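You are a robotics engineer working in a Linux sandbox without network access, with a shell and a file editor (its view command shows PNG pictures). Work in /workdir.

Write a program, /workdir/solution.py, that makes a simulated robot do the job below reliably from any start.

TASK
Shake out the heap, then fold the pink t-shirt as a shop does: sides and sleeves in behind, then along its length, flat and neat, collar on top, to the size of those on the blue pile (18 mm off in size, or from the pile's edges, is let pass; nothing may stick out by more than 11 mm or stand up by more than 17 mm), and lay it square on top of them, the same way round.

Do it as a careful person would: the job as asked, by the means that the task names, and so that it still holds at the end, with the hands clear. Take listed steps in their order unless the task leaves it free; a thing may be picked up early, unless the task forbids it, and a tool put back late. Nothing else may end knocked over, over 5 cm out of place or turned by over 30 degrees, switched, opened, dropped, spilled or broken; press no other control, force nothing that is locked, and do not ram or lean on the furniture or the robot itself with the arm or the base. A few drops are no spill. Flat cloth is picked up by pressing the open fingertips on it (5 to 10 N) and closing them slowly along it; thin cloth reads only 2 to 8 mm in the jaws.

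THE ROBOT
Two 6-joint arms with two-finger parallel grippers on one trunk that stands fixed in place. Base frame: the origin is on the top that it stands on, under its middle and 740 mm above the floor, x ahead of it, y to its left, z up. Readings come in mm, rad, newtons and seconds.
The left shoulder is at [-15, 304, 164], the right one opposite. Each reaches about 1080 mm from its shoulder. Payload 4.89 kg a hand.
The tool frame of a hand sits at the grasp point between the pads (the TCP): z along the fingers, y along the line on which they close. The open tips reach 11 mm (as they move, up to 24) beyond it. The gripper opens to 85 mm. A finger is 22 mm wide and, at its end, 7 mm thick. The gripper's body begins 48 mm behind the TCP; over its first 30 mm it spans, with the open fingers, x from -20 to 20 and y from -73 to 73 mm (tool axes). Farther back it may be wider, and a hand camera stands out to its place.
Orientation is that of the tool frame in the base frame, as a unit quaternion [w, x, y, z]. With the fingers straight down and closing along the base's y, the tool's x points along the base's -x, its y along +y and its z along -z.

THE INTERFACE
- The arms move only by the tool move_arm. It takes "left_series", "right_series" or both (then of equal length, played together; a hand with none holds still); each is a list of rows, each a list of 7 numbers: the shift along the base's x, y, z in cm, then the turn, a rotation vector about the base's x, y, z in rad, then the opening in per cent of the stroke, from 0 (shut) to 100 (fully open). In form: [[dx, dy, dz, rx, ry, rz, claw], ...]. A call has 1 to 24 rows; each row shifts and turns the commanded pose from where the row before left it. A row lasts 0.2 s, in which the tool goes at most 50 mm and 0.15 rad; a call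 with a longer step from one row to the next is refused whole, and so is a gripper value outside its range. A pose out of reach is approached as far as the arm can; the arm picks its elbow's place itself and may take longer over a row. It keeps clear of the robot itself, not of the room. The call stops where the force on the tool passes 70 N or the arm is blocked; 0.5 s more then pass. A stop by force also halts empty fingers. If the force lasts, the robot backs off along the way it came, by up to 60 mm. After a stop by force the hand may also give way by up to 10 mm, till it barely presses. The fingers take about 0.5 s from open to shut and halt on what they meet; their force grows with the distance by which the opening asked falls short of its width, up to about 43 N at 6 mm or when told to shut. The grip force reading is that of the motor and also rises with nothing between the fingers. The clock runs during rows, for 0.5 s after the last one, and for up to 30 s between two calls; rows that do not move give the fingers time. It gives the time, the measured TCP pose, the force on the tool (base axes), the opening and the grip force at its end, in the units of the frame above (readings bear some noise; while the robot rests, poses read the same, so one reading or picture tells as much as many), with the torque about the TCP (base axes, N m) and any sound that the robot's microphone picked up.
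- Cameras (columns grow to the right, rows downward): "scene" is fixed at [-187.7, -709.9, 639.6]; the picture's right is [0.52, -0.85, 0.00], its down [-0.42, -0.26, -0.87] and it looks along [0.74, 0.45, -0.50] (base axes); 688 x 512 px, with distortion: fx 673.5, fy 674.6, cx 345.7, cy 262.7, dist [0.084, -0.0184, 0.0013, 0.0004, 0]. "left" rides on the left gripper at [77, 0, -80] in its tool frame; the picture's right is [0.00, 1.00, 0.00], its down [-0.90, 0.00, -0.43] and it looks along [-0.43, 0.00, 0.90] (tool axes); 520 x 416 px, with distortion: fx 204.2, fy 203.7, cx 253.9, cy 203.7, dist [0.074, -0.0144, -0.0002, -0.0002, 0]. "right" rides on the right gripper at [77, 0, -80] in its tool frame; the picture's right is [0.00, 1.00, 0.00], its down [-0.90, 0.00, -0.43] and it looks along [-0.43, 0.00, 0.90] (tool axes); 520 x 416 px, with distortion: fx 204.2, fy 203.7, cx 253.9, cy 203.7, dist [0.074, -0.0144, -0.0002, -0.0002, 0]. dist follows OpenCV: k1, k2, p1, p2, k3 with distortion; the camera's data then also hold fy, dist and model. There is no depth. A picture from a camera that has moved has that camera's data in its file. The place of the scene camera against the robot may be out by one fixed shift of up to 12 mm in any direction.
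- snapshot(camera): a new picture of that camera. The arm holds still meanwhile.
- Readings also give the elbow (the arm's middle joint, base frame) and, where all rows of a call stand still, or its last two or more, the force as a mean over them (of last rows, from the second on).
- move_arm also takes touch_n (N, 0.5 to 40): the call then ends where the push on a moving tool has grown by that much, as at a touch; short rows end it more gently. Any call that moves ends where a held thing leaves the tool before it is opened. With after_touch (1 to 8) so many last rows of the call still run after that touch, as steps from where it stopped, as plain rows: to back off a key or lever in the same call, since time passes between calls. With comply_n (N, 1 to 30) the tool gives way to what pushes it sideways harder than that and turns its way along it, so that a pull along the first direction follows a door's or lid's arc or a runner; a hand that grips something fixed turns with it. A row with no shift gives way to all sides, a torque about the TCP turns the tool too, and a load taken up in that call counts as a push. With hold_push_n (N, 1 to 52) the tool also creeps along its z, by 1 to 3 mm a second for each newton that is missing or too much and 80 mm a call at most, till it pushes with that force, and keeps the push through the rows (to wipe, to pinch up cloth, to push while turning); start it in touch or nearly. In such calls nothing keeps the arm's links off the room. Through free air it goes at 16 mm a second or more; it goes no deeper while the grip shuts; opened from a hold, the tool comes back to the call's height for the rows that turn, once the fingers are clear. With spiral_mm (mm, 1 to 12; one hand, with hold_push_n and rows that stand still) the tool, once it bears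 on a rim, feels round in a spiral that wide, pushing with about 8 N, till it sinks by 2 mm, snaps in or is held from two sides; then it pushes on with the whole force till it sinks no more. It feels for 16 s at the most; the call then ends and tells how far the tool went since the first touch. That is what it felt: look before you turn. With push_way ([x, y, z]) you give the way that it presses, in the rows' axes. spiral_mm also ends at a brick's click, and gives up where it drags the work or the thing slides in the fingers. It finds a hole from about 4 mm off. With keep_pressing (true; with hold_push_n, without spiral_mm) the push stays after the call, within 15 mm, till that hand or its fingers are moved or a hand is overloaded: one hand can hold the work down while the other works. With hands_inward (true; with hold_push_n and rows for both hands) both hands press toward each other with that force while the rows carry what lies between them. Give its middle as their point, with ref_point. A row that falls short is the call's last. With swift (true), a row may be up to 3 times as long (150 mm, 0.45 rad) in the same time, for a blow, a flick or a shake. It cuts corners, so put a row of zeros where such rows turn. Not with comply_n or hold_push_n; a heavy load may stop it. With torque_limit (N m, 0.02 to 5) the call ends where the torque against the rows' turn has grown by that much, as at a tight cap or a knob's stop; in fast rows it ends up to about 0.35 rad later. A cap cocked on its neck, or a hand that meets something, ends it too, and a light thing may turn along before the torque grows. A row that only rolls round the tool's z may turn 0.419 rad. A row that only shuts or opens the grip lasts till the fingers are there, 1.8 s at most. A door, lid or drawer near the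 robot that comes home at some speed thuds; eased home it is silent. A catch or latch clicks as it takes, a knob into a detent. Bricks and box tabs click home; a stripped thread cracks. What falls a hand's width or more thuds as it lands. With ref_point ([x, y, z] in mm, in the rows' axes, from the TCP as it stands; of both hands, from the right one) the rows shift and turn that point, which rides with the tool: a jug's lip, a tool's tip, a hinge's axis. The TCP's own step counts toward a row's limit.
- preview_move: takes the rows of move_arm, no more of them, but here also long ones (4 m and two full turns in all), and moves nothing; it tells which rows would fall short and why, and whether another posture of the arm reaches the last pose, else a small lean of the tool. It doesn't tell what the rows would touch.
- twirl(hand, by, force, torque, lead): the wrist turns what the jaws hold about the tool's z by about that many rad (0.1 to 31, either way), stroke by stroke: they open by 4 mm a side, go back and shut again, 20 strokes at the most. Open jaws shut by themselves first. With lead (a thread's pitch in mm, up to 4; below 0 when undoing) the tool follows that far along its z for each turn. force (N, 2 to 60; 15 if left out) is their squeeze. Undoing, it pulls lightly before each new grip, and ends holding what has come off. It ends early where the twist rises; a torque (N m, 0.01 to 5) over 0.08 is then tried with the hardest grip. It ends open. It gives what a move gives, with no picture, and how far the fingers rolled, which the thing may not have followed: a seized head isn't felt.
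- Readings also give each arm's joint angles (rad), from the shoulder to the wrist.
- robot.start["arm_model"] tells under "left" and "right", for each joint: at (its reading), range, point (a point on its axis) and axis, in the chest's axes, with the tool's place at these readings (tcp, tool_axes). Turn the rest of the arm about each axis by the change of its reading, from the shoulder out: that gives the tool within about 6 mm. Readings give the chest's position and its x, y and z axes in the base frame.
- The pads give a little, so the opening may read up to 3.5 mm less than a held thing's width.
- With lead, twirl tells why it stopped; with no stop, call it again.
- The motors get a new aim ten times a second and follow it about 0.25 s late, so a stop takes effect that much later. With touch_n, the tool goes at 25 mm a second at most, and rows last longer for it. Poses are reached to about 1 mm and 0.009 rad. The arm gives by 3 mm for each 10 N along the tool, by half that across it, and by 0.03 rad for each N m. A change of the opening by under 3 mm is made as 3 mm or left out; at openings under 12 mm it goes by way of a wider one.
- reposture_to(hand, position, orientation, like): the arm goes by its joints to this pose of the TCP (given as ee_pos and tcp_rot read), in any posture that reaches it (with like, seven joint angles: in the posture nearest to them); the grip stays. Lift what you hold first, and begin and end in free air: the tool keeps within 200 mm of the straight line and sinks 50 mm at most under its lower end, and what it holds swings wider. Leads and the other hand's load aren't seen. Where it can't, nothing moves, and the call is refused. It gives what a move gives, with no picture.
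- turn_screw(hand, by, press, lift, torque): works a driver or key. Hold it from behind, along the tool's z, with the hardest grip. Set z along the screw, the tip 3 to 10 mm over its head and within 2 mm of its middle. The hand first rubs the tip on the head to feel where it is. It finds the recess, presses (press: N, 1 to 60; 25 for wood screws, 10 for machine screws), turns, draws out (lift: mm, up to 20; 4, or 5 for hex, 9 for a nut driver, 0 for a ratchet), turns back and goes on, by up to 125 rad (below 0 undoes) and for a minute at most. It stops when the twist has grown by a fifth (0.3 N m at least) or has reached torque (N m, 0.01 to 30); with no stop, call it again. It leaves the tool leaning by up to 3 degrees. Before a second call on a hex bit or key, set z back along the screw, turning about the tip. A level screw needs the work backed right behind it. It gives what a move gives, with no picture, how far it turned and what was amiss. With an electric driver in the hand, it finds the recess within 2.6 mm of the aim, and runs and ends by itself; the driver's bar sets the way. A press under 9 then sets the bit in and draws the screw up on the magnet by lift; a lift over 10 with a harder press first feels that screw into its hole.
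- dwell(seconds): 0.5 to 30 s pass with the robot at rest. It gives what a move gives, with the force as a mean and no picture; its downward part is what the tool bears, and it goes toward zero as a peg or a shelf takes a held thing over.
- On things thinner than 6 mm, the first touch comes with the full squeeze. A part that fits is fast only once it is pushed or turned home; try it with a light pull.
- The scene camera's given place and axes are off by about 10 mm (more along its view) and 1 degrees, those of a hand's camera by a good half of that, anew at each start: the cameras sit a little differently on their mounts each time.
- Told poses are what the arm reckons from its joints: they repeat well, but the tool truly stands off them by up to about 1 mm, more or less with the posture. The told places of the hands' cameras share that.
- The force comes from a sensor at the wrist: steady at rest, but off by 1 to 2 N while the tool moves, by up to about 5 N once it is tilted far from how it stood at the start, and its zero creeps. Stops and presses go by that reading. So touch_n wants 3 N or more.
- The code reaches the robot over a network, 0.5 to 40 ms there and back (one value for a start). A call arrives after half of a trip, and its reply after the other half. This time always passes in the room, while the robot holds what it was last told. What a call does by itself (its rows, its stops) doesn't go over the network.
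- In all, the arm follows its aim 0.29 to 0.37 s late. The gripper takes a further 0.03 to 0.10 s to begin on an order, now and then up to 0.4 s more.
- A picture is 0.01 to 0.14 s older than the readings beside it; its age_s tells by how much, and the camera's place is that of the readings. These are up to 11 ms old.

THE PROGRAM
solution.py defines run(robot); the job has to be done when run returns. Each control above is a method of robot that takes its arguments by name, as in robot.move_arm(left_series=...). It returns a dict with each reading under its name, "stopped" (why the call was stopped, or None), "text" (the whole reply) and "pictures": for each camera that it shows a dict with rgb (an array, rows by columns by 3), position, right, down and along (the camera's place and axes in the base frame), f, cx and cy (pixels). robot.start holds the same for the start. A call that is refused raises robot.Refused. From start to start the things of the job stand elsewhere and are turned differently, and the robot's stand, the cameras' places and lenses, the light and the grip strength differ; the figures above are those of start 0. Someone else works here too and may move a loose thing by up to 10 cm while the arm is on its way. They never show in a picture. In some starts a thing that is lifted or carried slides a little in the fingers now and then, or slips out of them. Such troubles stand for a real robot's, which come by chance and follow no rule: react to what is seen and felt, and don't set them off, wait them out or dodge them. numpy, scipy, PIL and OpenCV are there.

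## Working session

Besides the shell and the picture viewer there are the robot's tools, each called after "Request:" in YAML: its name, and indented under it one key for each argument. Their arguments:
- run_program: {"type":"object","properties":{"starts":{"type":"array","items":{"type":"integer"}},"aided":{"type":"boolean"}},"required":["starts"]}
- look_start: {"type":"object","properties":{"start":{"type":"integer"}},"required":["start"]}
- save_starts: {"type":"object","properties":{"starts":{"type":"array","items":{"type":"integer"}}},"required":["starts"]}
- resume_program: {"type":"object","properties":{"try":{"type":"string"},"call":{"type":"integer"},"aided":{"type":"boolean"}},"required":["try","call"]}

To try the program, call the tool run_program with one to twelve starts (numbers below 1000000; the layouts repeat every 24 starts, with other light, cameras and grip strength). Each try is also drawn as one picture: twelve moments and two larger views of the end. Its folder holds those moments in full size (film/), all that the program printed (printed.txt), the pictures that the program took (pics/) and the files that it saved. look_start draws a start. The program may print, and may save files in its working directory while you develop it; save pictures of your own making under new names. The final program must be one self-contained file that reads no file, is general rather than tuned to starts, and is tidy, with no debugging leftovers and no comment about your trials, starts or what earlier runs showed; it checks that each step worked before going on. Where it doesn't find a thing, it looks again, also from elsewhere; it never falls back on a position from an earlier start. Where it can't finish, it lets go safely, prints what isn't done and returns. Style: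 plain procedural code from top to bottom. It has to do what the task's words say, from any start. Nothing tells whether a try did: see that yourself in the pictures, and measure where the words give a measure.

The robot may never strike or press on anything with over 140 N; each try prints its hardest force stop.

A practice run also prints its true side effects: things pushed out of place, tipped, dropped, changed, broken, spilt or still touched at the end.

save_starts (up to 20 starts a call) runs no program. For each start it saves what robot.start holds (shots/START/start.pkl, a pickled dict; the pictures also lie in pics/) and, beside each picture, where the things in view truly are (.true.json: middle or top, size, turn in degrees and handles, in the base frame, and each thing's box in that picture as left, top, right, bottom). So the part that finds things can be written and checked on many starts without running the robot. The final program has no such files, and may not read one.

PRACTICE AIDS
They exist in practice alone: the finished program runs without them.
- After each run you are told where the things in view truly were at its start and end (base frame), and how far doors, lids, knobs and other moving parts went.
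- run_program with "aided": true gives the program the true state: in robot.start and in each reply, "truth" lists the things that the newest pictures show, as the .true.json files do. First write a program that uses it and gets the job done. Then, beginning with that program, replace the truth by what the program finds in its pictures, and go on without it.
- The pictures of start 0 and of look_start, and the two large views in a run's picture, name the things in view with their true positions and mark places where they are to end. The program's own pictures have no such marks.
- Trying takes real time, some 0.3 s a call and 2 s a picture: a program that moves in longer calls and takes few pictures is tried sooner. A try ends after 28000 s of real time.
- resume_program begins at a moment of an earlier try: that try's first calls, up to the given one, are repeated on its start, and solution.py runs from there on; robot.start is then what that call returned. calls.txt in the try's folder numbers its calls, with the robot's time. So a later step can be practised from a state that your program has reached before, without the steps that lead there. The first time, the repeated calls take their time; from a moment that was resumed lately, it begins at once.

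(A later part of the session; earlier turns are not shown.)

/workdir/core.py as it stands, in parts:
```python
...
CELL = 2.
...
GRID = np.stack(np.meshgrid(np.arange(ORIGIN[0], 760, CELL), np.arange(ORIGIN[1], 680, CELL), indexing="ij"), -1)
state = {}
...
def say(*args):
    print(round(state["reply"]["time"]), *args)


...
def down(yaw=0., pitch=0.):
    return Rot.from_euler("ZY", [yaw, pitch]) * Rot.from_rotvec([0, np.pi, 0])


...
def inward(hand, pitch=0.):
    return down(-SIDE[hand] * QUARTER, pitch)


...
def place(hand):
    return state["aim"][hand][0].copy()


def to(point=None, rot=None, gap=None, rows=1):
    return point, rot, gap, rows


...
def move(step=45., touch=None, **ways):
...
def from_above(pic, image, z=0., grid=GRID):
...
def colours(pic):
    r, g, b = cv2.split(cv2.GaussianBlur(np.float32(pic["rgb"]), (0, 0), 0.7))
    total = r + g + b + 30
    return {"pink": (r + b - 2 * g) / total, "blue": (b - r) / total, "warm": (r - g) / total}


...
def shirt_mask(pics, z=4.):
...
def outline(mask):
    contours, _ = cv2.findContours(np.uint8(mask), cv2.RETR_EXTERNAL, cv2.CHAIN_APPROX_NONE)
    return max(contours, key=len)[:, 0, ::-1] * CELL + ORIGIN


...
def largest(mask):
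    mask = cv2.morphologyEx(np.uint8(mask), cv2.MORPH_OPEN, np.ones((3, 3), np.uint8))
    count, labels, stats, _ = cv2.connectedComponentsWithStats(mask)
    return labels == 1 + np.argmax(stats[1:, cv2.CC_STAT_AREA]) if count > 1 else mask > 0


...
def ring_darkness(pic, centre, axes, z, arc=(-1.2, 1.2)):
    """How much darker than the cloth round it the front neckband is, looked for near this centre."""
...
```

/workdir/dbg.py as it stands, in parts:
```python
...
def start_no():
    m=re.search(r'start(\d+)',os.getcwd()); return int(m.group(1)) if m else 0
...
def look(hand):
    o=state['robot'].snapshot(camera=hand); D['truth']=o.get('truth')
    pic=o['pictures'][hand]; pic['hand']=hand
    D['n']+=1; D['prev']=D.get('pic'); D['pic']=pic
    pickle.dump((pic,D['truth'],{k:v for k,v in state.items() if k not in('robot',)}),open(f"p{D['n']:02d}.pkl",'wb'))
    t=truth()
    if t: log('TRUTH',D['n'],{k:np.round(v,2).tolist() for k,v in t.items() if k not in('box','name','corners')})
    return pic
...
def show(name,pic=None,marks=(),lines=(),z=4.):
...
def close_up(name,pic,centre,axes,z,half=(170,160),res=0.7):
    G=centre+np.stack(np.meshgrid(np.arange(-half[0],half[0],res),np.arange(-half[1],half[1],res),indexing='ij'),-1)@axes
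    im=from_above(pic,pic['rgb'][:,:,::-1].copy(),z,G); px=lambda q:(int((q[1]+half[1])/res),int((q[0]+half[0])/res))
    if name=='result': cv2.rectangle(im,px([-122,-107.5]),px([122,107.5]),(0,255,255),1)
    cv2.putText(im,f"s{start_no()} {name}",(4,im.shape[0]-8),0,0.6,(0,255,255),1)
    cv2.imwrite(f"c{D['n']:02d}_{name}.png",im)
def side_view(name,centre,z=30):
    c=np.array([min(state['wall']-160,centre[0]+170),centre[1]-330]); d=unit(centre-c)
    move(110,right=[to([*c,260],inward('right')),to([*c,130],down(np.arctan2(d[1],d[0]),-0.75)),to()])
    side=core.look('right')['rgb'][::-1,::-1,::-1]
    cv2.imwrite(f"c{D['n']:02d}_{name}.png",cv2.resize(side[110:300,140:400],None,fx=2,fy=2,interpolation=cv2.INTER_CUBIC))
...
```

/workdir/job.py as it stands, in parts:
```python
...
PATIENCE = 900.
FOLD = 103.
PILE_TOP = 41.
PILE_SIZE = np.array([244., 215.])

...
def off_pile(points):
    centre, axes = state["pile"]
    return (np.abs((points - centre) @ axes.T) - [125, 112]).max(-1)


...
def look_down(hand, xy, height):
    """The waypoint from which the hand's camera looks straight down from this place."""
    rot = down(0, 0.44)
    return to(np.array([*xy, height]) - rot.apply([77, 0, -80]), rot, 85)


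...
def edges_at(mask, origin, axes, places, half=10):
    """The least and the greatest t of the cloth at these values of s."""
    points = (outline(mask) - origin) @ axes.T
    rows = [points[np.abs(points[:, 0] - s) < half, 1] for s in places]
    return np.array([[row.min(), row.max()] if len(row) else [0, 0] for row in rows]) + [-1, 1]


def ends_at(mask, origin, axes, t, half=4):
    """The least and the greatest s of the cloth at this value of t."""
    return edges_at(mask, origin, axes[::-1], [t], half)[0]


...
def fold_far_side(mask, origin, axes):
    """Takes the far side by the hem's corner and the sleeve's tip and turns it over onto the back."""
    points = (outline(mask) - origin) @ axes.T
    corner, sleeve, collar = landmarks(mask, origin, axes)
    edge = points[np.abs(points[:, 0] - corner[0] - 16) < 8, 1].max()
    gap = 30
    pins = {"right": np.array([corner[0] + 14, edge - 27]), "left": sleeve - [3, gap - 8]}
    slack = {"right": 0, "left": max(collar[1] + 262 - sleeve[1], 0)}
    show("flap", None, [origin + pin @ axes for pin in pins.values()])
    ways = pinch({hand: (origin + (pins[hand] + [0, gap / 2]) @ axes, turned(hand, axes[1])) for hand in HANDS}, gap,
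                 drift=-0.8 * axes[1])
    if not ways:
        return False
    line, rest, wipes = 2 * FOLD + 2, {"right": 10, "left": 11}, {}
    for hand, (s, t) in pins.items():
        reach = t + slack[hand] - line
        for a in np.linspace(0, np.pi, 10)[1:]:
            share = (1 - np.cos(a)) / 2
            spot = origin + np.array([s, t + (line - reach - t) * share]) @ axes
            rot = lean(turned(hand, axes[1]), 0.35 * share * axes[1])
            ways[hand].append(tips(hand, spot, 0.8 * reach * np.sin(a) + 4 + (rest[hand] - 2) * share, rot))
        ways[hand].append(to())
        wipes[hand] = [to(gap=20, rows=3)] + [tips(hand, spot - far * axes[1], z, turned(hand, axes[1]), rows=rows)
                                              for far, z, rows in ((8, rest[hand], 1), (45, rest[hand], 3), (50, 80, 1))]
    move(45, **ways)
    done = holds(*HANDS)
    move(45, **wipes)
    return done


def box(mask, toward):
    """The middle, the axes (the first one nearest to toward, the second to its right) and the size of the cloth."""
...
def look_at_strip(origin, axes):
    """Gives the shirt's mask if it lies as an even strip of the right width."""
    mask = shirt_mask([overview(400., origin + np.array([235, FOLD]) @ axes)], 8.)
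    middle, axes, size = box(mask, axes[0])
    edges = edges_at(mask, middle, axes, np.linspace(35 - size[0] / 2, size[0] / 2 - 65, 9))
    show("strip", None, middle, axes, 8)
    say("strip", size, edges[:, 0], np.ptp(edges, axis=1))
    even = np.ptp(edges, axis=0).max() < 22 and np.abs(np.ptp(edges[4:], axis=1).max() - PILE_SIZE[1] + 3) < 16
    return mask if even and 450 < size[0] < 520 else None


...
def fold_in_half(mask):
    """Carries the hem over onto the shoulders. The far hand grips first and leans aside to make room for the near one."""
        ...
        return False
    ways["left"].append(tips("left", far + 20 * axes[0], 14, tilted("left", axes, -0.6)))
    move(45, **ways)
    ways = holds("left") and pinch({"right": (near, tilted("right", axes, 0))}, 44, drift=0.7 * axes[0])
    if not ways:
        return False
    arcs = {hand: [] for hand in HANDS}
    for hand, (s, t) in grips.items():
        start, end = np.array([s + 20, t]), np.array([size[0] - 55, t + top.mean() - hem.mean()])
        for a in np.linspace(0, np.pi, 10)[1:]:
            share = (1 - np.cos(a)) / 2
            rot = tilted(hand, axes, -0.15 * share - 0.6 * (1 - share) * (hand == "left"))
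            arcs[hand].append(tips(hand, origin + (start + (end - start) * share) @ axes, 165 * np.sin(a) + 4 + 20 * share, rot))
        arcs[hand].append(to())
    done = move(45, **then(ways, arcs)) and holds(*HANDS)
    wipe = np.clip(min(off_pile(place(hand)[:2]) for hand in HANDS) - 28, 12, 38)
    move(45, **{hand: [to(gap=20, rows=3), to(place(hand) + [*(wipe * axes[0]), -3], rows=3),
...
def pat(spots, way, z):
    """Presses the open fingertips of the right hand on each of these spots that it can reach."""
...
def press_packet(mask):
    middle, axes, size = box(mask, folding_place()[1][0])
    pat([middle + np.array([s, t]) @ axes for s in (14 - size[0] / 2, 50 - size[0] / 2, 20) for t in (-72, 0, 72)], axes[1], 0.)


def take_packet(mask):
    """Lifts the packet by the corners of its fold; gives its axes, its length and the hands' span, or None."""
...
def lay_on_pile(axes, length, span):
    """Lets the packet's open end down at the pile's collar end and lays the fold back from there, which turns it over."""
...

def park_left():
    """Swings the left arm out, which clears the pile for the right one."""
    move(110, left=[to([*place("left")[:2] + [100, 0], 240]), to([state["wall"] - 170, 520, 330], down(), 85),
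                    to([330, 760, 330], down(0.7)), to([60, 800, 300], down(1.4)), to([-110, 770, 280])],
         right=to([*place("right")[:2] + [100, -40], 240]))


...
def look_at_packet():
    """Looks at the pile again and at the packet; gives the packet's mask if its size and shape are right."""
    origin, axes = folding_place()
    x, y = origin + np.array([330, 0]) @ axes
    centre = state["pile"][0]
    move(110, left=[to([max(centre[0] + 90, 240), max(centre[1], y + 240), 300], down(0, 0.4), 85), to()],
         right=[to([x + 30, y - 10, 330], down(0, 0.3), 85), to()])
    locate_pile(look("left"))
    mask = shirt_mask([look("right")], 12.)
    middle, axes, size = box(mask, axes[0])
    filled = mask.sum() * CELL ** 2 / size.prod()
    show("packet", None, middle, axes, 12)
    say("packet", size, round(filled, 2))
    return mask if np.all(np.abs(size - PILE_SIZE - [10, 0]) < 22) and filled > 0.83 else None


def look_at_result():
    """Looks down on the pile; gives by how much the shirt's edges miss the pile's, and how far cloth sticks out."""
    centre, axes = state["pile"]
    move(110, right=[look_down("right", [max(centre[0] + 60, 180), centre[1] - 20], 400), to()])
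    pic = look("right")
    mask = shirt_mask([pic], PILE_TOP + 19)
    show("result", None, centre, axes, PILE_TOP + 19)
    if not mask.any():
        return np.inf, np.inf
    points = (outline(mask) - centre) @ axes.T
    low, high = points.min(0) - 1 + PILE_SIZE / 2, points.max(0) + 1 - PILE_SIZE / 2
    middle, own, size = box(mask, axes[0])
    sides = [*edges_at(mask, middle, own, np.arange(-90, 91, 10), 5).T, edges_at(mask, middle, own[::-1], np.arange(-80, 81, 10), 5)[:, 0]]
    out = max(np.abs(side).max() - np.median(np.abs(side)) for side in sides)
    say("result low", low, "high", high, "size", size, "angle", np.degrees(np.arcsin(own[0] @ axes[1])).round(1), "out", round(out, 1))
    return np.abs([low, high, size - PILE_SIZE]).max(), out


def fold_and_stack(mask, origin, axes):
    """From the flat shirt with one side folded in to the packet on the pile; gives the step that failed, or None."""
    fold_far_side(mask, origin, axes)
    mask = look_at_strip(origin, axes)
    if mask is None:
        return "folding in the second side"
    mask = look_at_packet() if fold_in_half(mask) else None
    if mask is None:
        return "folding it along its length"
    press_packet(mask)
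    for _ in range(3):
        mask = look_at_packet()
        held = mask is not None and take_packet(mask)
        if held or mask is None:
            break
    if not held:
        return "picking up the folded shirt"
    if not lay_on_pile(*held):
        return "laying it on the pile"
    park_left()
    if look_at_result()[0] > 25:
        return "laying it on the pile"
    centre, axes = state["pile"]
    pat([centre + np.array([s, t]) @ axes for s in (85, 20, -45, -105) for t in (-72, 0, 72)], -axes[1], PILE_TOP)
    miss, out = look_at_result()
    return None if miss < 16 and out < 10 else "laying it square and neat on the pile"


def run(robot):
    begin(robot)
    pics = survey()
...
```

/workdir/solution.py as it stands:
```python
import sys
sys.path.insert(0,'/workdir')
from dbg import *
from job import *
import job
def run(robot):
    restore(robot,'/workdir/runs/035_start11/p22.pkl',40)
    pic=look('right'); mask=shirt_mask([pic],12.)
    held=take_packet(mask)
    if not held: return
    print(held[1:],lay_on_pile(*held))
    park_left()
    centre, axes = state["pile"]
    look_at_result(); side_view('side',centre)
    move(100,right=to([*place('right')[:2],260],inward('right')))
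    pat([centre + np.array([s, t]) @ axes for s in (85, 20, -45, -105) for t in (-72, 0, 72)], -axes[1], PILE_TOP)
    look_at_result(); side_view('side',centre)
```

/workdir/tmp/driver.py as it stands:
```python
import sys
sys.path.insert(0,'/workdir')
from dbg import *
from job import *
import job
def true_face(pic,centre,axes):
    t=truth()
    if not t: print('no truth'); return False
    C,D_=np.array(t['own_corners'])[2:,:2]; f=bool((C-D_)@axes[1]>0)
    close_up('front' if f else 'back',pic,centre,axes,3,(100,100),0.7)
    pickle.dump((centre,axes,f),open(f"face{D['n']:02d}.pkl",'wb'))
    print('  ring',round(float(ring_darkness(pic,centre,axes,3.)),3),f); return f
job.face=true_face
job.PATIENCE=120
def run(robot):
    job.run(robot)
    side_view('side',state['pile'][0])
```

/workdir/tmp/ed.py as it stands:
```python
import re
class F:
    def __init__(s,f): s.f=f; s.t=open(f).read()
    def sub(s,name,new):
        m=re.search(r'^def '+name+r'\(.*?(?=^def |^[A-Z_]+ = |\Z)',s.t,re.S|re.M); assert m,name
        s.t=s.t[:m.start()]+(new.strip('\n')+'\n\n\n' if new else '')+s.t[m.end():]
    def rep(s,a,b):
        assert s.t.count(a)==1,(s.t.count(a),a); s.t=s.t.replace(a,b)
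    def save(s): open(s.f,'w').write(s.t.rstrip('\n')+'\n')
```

View /workdir/tmp/m.png

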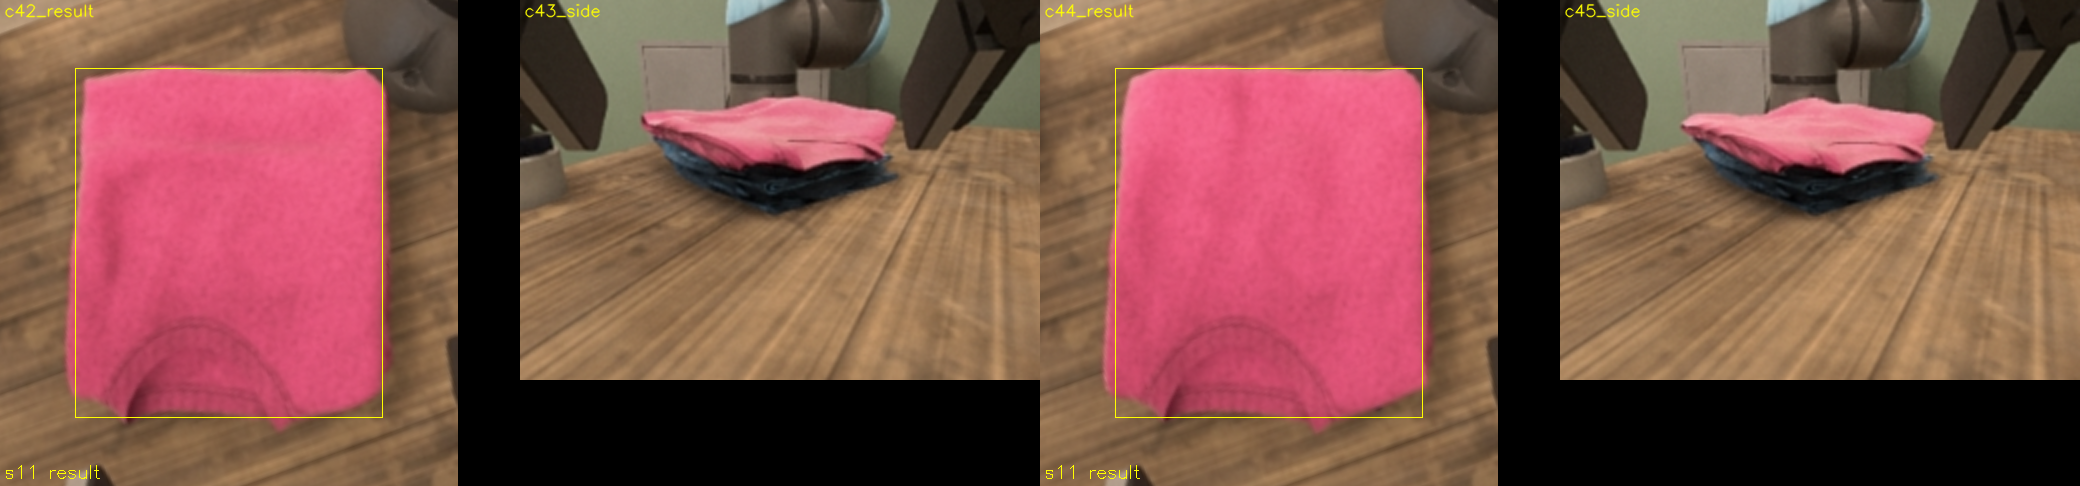

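```bash
cd /workdir; for d in runs/035*; do echo == $d; grep -E 'bow|strip|packet|neckband|UNDONE' $d/printed.txt | cut -c1-200; done
```

```text
== runs/035_start0
111   bow 2 corner [-30.2 273. ] sleeve [331.5 376.6] collar [469.4 105.7]
132   bow 1 corner [-17.4 269.8] sleeve [354.8 364. ] collar [470.3  95.6]
148 strip [492.6 215.2] [-107.6 -105.4 -104.  -104.6 -105.4 -105.8 -105.7 -105.9 -106.5] [214.4 213.  210.2 209.2 207.6 207.7 206.5 207.9 206.8]
185 packet [249.3 222.1] 0.89
203 packet [250.3 229.1] 0.88
219 packet [243.  226.3] 0.93
269 UNDONE None
== runs/035_start1
101   bow 1 corner [-21.3 272.7] sleeve [341.2 380.7] collar [473.3 104.9]
127   bow 2 corner [-10.3 268.8] sleeve [350.2 360.2] collar [475.5  93.9]
143 strip [491.  217.2] [-107.4 -108.2 -108.2 -108.6 -107.9 -107.  -105.  -103.4 -103.1] [214.7 216.4 216.  212.9 211.1 208.6 204.3 202.6 204. ]
179 packet [249.  222.9] 0.91
204 packet [252.4 217.9] 0.91
219 packet [243.  221.1] 0.94
246 UNDONE laying it on the pile
== runs/035_start11
110   bow 3 corner [-19.4 277.1] sleeve [339.7 383.3] collar [473.1 115.3]
132   bow 1 corner [-13.2 270.5] sleeve [343.5 361.2] collar [474.3  98.3]
150 strip [494.9 215.3] [-104.8 -105.6 -106.1 -107.4 -107.3 -106.7 -104.6 -104.4 -102.8] [203.4 209.6 211.7 215.1 215.  213.  210.7 209.2 206.7]
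182 packet [247.  214.5] 0.94
201 packet [246.4 216.8] 0.93
221 packet [248.4 222.2] 0.91
237 packet [249.9 223.7] 0.9
255 UNDONE picking up the folded shirt
== runs/035_start14
112   bow 2 corner [-22.3 248.6] sleeve [297.9 360.9] collar [461.1 120.7]
136   bow 2 corner [-13.5 268.7] sleeve [337.6 365.6] collar [468.7 103. ]
165   bow 1 corner [ -9.1 280.2] sleeve [343.  364.2] collar [467.3  98.5]
181 strip [494.  223.6] [-111.3 -111.6 -110.5 -111.  -110.8 -110.2 -109.7 -111.5 -110.6] [219.  222.3 222.3 221.7 221.5 221.2 221.5 223.3 221.5]
210 packet [251.  226.5] 0.91
236 packet [251.1 227.4] 0.92
284 UNDONE None
== runs/035_start16
86 UNDONE shaking out the shirt
160 UNDONE shaking out the shirt
== runs/035_start18
109   bow 2 corner [-26.9 282.2] sleeve [339.4 392. ] collar [469.7 117.3]
137   bow 1 corner [-11. 267.] sleeve [343.4 358.5] collar [474.2  95.9]
153 strip [494.8 212.3] [-106.1 -104.2 -103.6 -105.5 -105.6 -106.1 -104.8 -105.7 -105.6] [209.8 210.2 208.8 210.8 211.5 209.9 205.3 206.  206.5]
188 packet [252.6 221.4] 0.9
206 packet [254.7 220. ] 0.91
223 packet [248.4 219.9] 0.93
257 UNDONE laying it on the pile
== runs/035_start2
93 UNDONE shaking out the shirt
179 UNDONE shaking out the shirt
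== runs/035_start22
96   bow 2 corner [-14.2 273.2] sleeve [339.6 367.7] collar [477.   94.7]
117   bow 2 corner [-18.6 264.9] sleeve [356.2 348.8] collar [472.  91.]
132 strip [498.2 203.8] [ -95.8  -98.6 -101.5 -101.8 -101.3 -100.7  -99.6  -99.1  -99.4] [191.7 199.9 203.3 203.3 202.8 202.4 201.4 200.9 199.9]
165 packet [246.5 210.1] 0.9
183 packet [247.3 208.6] 0.92
204 packet [246.9 212.4] 0.91
224 packet [247.8 214.7] 0.9
235 UNDONE picking up the folded shirt
== runs/035_start3
114   bow 2 corner [-26.5 273.1] sleeve [339.2 376.5] collar [470.1 107.8]
139   bow 2 corner [-23.8 266.3] sleeve [342.3 368.5] collar [472.  100.3]
154 strip [499.8 223.6] [-111.2 -110.8 -111.4 -110.6 -110.3 -110.8 -110.1 -109.8 -111.8] [219.4 221.3 223.2 220.8 218.8 217.8 216.  215.  216.5]
160 UNDONE folding it along its length
== runs/035_start5
107   bow 1 corner [-24.8 281. ] sleeve [337.8 380.6] collar [472.  110.2]
134   bow 1 corner [-14.5 269.4] sleeve [346.4 351.3] collar [473.9  96.5]
149 strip [494.3 213.6] [-106.7 -106.6 -106.  -105.8 -106.2 -106.6 -106.4 -106.3 -106.2] [208.2 211.1 212.1 212.5 212.5 212.1 211.6 213.  211.6]
184 packet [249.9 219.2] 0.91
215 packet [250.2 224. ] 0.91
236 packet [245.3 225. ] 0.93
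253 packet [242.8 224.6] 0.94
281 UNDONE laying it on the pile
== runs/035_start6
103   bow 1 corner [-19.4 274.6] sleeve [337.6 379.8] collar [470.4 109.8]
130   bow 1 corner [-16.7 262.7] sleeve [344.6 359.1] collar [473.5  92.7]
146 strip [494.3 213.7] [-106.4 -106.2 -105.8 -105.8 -105.9 -105.5 -106.  -106.6 -106.3] [211.1 212.2 212.7 211.6 210.7 208.1 209.1 209.1 209.2]
176 packet [251.4 216.6] 0.92
194 packet [250.3 225.8] 0.9
211 packet [245.  224.6] 0.92
227 packet [243.1 223.2] 0.93
240 UNDONE picking up the folded shirt
== runs/035_start9
106   bow 3 corner [-20.6 271.3] sleeve [335.9 371. ] collar [475.  101.4]
128   bow 1 corner [-18.8 265.2] sleeve [337.3 350. ] collar [472.8  98.7]
143 strip [494.6 212.3] [-105.5 -105.7 -106.  -105.7 -105.5 -105.3 -104.5 -105.7 -106. ] [207.7 209.2 212.1 210.5 209.1 206.3 203.8 204.7 203.3]
173 packet [253.3 216.9] 0.89
192 packet [254. 215.] 0.91
209 packet [245.7 216.8] 0.93
229 UNDONE laying it on the pile
```

```bash
cd /workdir; for d in runs/035_start{16,2,3}; do echo == $d; cat $d/printed.txt | cut -c1-220; done; diff runs/035_start2/solution.py tmp/resume_F.py | head -20; ls -la tmp/*.py | tail -30
```

```text
== runs/035_start16
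9 pile (array([ 76.5, 204.2]), array([1. , 0.1]), np.float64(0.99), array([ 0.1, -0. ,  0. , -0. ], dtype=float32))
86 fit 0.49 collar side 0.9
86 UNDONE shaking out the shirt
160 fit 0.86 collar side -1.0
160 UNDONE shaking out the shirt
Not done: shaking out the shirt failed.
== runs/035_start2
9 pile (array([193.9, 186.8]), array([ 0.9, -0.4]), np.float64(1.0), array([ 0.1,  0. , -0. , -0. ], dtype=float32))
93 fit 0.4 collar side -0.98
93 UNDONE shaking out the shirt
179 fit 0.8 collar side -0.99
179 UNDONE shaking out the shirt
Not done: shaking out the shirt failed.
== runs/035_start3
9 pile (array([123.8, 181.6]), array([ 1., -0.]), np.float64(1.0), array([ 0.1,  0. , -0. , -0. ], dtype=float32))
90 fit 0.98 collar side 0.98
105 span 460.0
114 fit 0.75 collar side 0.98
114   bow 2 corner [-26.5 273.1] sleeve [339.2 376.5] collar [470.1 107.8]
  ring 0.19 True
130 span 460.0
139 fit 0.8 collar side 0.98
139   bow 2 corner [-23.8 266.3] sleeve [342.3 368.5] collar [472.  100.3]
  ring 0.033 False
   top 32.0
154 strip [499.8 223.6] [-111.2 -110.8 -111.4 -110.6 -110.3 -110.8 -110.1 -109.8 -111.8] [219.4 221.3 223.2 220.8 218.8 217.8 216.  215.  216.5]
158 hem tilt 0
159.9 ['left hand out of reach, approached as far as the arm can: row 4 (row 4: joint 3 at its end (1 is at the shoulder); short by 5.0 mm and 0.0 rad)']
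160 UNDONE folding it along its length
161.4 ['left hand out of reach, approached as far as the arm can: row 4 (row 4: joint 3 at its end (1 is at the shoulder); short by 24.0 mm and 0.0 rad)']
Not done: folding it along its length failed.
162.8 ['right hand out of reach, approached as far as the arm can: row 3 (row 3: the arm would meet the other arm; short by 66.0 mm and 0.175 rad)']
6,14c6,12
< def true_face(pic,centre,axes):
<     t=truth()
<     if not t: print('no truth'); return False
<     C,D_=np.array(t['own_corners'])[2:,:2]; f=bool((C-D_)@axes[1]>0)
<     close_up('front' if f else 'back',pic,centre,axes,3,(100,100),0.7)
<     pickle.dump((centre,axes,f),open(f"face{D['n']:02d}.pkl",'wb'))
<     print('  ring',round(float(ring_darkness(pic,centre,axes,3.)),3),f); return f
< job.face=true_face
< job.PATIENCE=120
---
> from dbg import look, show
> exec(open('/workdir/tmp/routeF.py').read())
> def report(pic):
>     centre, axes = state["pile"]; mask=shirt_mask([pic],PILE_TOP+15); close_up('result',pic,centre+30*axes[0],axes,PILE_TOP+15,(230,160)) if 0 else show("result", pic, centre, axes, PILE_TOP + 15)
>     points = (outline(mask) - centre) @ axes.T
>     middle, own, size = box(mask, axes[0])
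>     say("low", points.min(0) - 1 + PILE_SIZE / 2, "high", points.max(0) + 1 - PILE_SIZE / 2, "size", size, "angle", np.degrees(np.arcsin(own[0] @ axes[1])).round(1))
16,17c14,26
<     job.run(robot)
-rw-r--r-- 1 agent agent 17546 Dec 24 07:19 tmp/core_v5.py
-rw-r--r-- 1 agent agent   973 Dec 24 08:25 tmp/diagtest.py
-rw-r--r-- 1 agent agent   580 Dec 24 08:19 tmp/driver.py
-rw-r--r-- 1 agent agent   672 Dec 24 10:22 tmp/e1.py
-rw-r--r-- 1 agent agent   424 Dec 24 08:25 tmp/ed.py
-rw-r--r-- 1 agent agent  1131 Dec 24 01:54 tmp/edge.py
-rw-r--r-- 1 agent agent   984 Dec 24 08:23 tmp/face.py
-rw-r--r-- 1 agent agent   412 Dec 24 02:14 tmp/fit.py
-rw-r--r-- 1 agent agent 18947 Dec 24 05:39 tmp/job_v2.py
-rw-r--r-- 1 agent agent 19431 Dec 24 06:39 tmp/job_v3.py
-rw-r--r-- 1 agent agent 23184 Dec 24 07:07 tmp/job_v4_routeB.py
-rw-r--r-- 1 agent agent 19449 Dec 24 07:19 tmp/job_v5.py
-rw-r--r-- 1 agent agent 29444 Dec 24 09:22 tmp/job_v6.py
-rw-r--r-- 1 agent agent  2033 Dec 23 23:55 tmp/kin.py
-rw-r--r-- 1 agent agent   586 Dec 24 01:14 tmp/lay.py
-rw-r--r-- 1 agent agent   569 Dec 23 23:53 tmp/mont.py
-rw-r--r-- 1 agent agent  1015 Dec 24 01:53 tmp/pile.py
-rw-r--r-- 1 agent agent  1094 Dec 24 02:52 tmp/pile2.py
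-rw-r--r-- 1 agent agent   780 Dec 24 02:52 tmp/pile3.py
-rw-r--r-- 1 agent agent  1288 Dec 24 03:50 tmp/plan.py
-rw-r--r-- 1 agent agent   253 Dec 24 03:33 tmp/res.py
-rw-r--r-- 1 agent agent  1347 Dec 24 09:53 tmp/resume_F.py
-rw-r--r-- 1 agent agent   626 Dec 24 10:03 tmp/resume_G.py
-rw-r--r-- 1 agent agent  3662 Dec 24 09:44 tmp/routeF.py
-rw-r--r-- 1 agent agent   773 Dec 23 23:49 tmp/sheet.py
-rw-r--r-- 1 agent agent   671 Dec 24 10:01 tmp/t1.py
-rw-r--r-- 1 agent agent  1551 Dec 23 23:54 tmp/vis.py
-rw-r--r-- 1 agent agent   924 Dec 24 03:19 tmp/x.py
-rw-r--r-- 1 agent agent   300 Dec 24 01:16 tmp/z.py
-rw-r--r-- 1 agent agent  1156 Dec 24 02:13 tmp/zoom.py
```

```bash
cd /workdir; cat > tmp/e1.py <<'E'
import sys; sys.path.insert(0,'tmp')
from ed import F
f=F('job.py')
f.rep('''line, rest, wipes = 2 * FOLD + 2, {"right": 10, "left": 11}, {}''','''lines, rest, wipes = {"right": 187, "left": 197}, {"right": 10, "left": 11}, {}''')
f.rep('''        reach = t + slack[hand] - line\n''','''        reach = t + slack[hand] - lines[hand]\n''')
f.rep('''t + (line - reach - t) * share''','''t + (lines[hand] - reach - t) * share''')
f.rep('''even = np.ptp(edges, axis=0).max() < 22 and np.abs(np.ptp(edges[4:], axis=1).max() - PILE_SIZE[1] + 3) < 16''',
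      '''even = np.ptp(edges, axis=0).max() < 24 and 190 < np.ptp(edges, axis=1).max() < 220''')
f.rep("size[0] - 55, t + top","size[0] - 46, t + top")
f.rep('''np.all(np.abs(size - PILE_SIZE - [10, 0]) < 22)''','''np.all(np.abs(size - PILE_SIZE + [-2, 4]) < 18)''')
f.sub('park_left','''
def swing_left(out):
    """Swings the left arm out to its side, which clears the pile for the right one, or back again."""
    way = [to([state["wall"] - 170, 520, 330], down(), 85), to([330, 760, 330], down(0.7)), to([60, 800, 300], down(1.4))]
    left = [to([*place("left")[:2] + [100, 0], 240]), *way, to([-110, 770, 280])] if out else way[::-1]
    move(110, left=left, right=to([max(place("right")[0], 300), -40, 280], inward("right")))
''')
f.sub('look_at_result','''
def lies_right():
    """Looks down on the pile: whether the shirt covers it edge to edge, with its neckband up and nothing sticking out."""
    centre, axes = state["pile"]
    move(110, right=[look_down("right", [max(centre[0] + 60, 180), centre[1] - 20], 400), to()])
    pic, z = look("right"), PILE_TOP + 15
    mask = shirt_mask([pic], z)
    show("result", None, centre, axes, z)
    if mask.sum() * CELL ** 2 < 30000:
        return False
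    points = (outline(mask) - centre) @ axes.T
    low, high = points.min(0) - 1 + PILE_SIZE / 2, points.max(0) + 1 - PILE_SIZE / 2
    middle, own, size = box(mask, axes[0])
    sides = [*edges_at(mask, middle, own, np.arange(-90, 91, 10), 5).T, edges_at(mask, middle, own[::-1], np.arange(-80, 81, 10), 5)[:, 0]]
    out = max(np.abs(side).max() - np.median(np.abs(side)) for side in sides)
    blue = off_pile(GRID[largest(from_above(pic, colours(pic)["blue"], 28.) > 0.08)])
    band = max(ring_darkness(pic, centre + np.array([120, t]) @ axes, axes, z, (-1, 1)) for t in (-10, 10))
    say("result low", low, "high", high, "size", size, "angle", np.degrees(np.arcsin(own[0] @ axes[1])).round(1), "out", round(out, 1),
        "blue", np.sum((blue > 20) & (blue < 110)), "band", round(float(band), 3))
    return np.abs([low, high, size - PILE_SIZE]).max() < 18 and out < 11
''')
f.sub('fold_and_stack','''
def fold_and_stack(mask, origin, axes):
    """From the flat shirt with one side folded in to the packet on the pile; gives the step that failed, or None."""
    fold_far_side(mask, origin, axes)
    mask = look_at_strip(origin, axes)
    if mask is None:
        return "folding in the second side"
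    mask = look_at_packet() if fold_in_half(mask) else None
    if mask is None:
        return "folding it along its length"
    if PRESS:
        press_packet(mask)
    for _ in range(3):
        mask = look_at_packet() if PRESS or _ else mask
        held = mask is not None and take_packet(mask)
        if held or mask is None:
            break
    if not held:
        return "picking up the folded shirt"
    if not lay_on_pile(*held):
        return "laying it on the pile"
    swing_left(out=True)
    lies_right()
    centre, axes = state["pile"]
    pat([centre + np.array([s, t]) @ axes for s in (85, 20, -45, -105) for t in (-70, 0, 70)], -axes[1], PILE_TOP)
    if lies_right():
        return None
    swing_left(out=False)
    return "laying it square and neat on the pile"
''')
f.rep("FOLD = 103.\n","FOLD = 103.\nPRESS = True\n")
f.save()
d=F('dbg.py')
d.t+='''

def edge_views():
    """Pictures from straight above both long sides, so that their outline has no parallax."""
    import job
    c,ax=state['pile']; res=[]
    for t in (-112,112):
        xy=c+np.array([50,t])@ax; xy[0]=max(xy[0],170)
        if not move(110,right=[job.look_down('right',xy,330),to()]): continue
        pic=core.look('right'); m=shirt_mask([pic],54.)
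        e=job.edges_at(m,c,ax,np.arange(-100,101,25),4)[:,int(t>0)]; print('   side',t,np.round(e),'ends',job.ends_at(m,c,ax,0.7*t,8))
        close_up('edge',pic,c,ax,54)
'''
d.save()
E
python3 tmp/e1.py; cat > solution.py <<'E'
import sys
sys.path.insert(0,'/workdir')
from dbg import *
from job import *
import job
job.PATIENCE=200
def run(robot):
    job.PRESS=start_no() in (1,3,9,22,6,14)
    job.run(robot)
    if place('left')[1]>700:
        edge_views()
    side_view('side',state['pile'][0])
E
cp solution.py tmp/driver.py; python3 -c "import solution"
```

```text
(no output)
```

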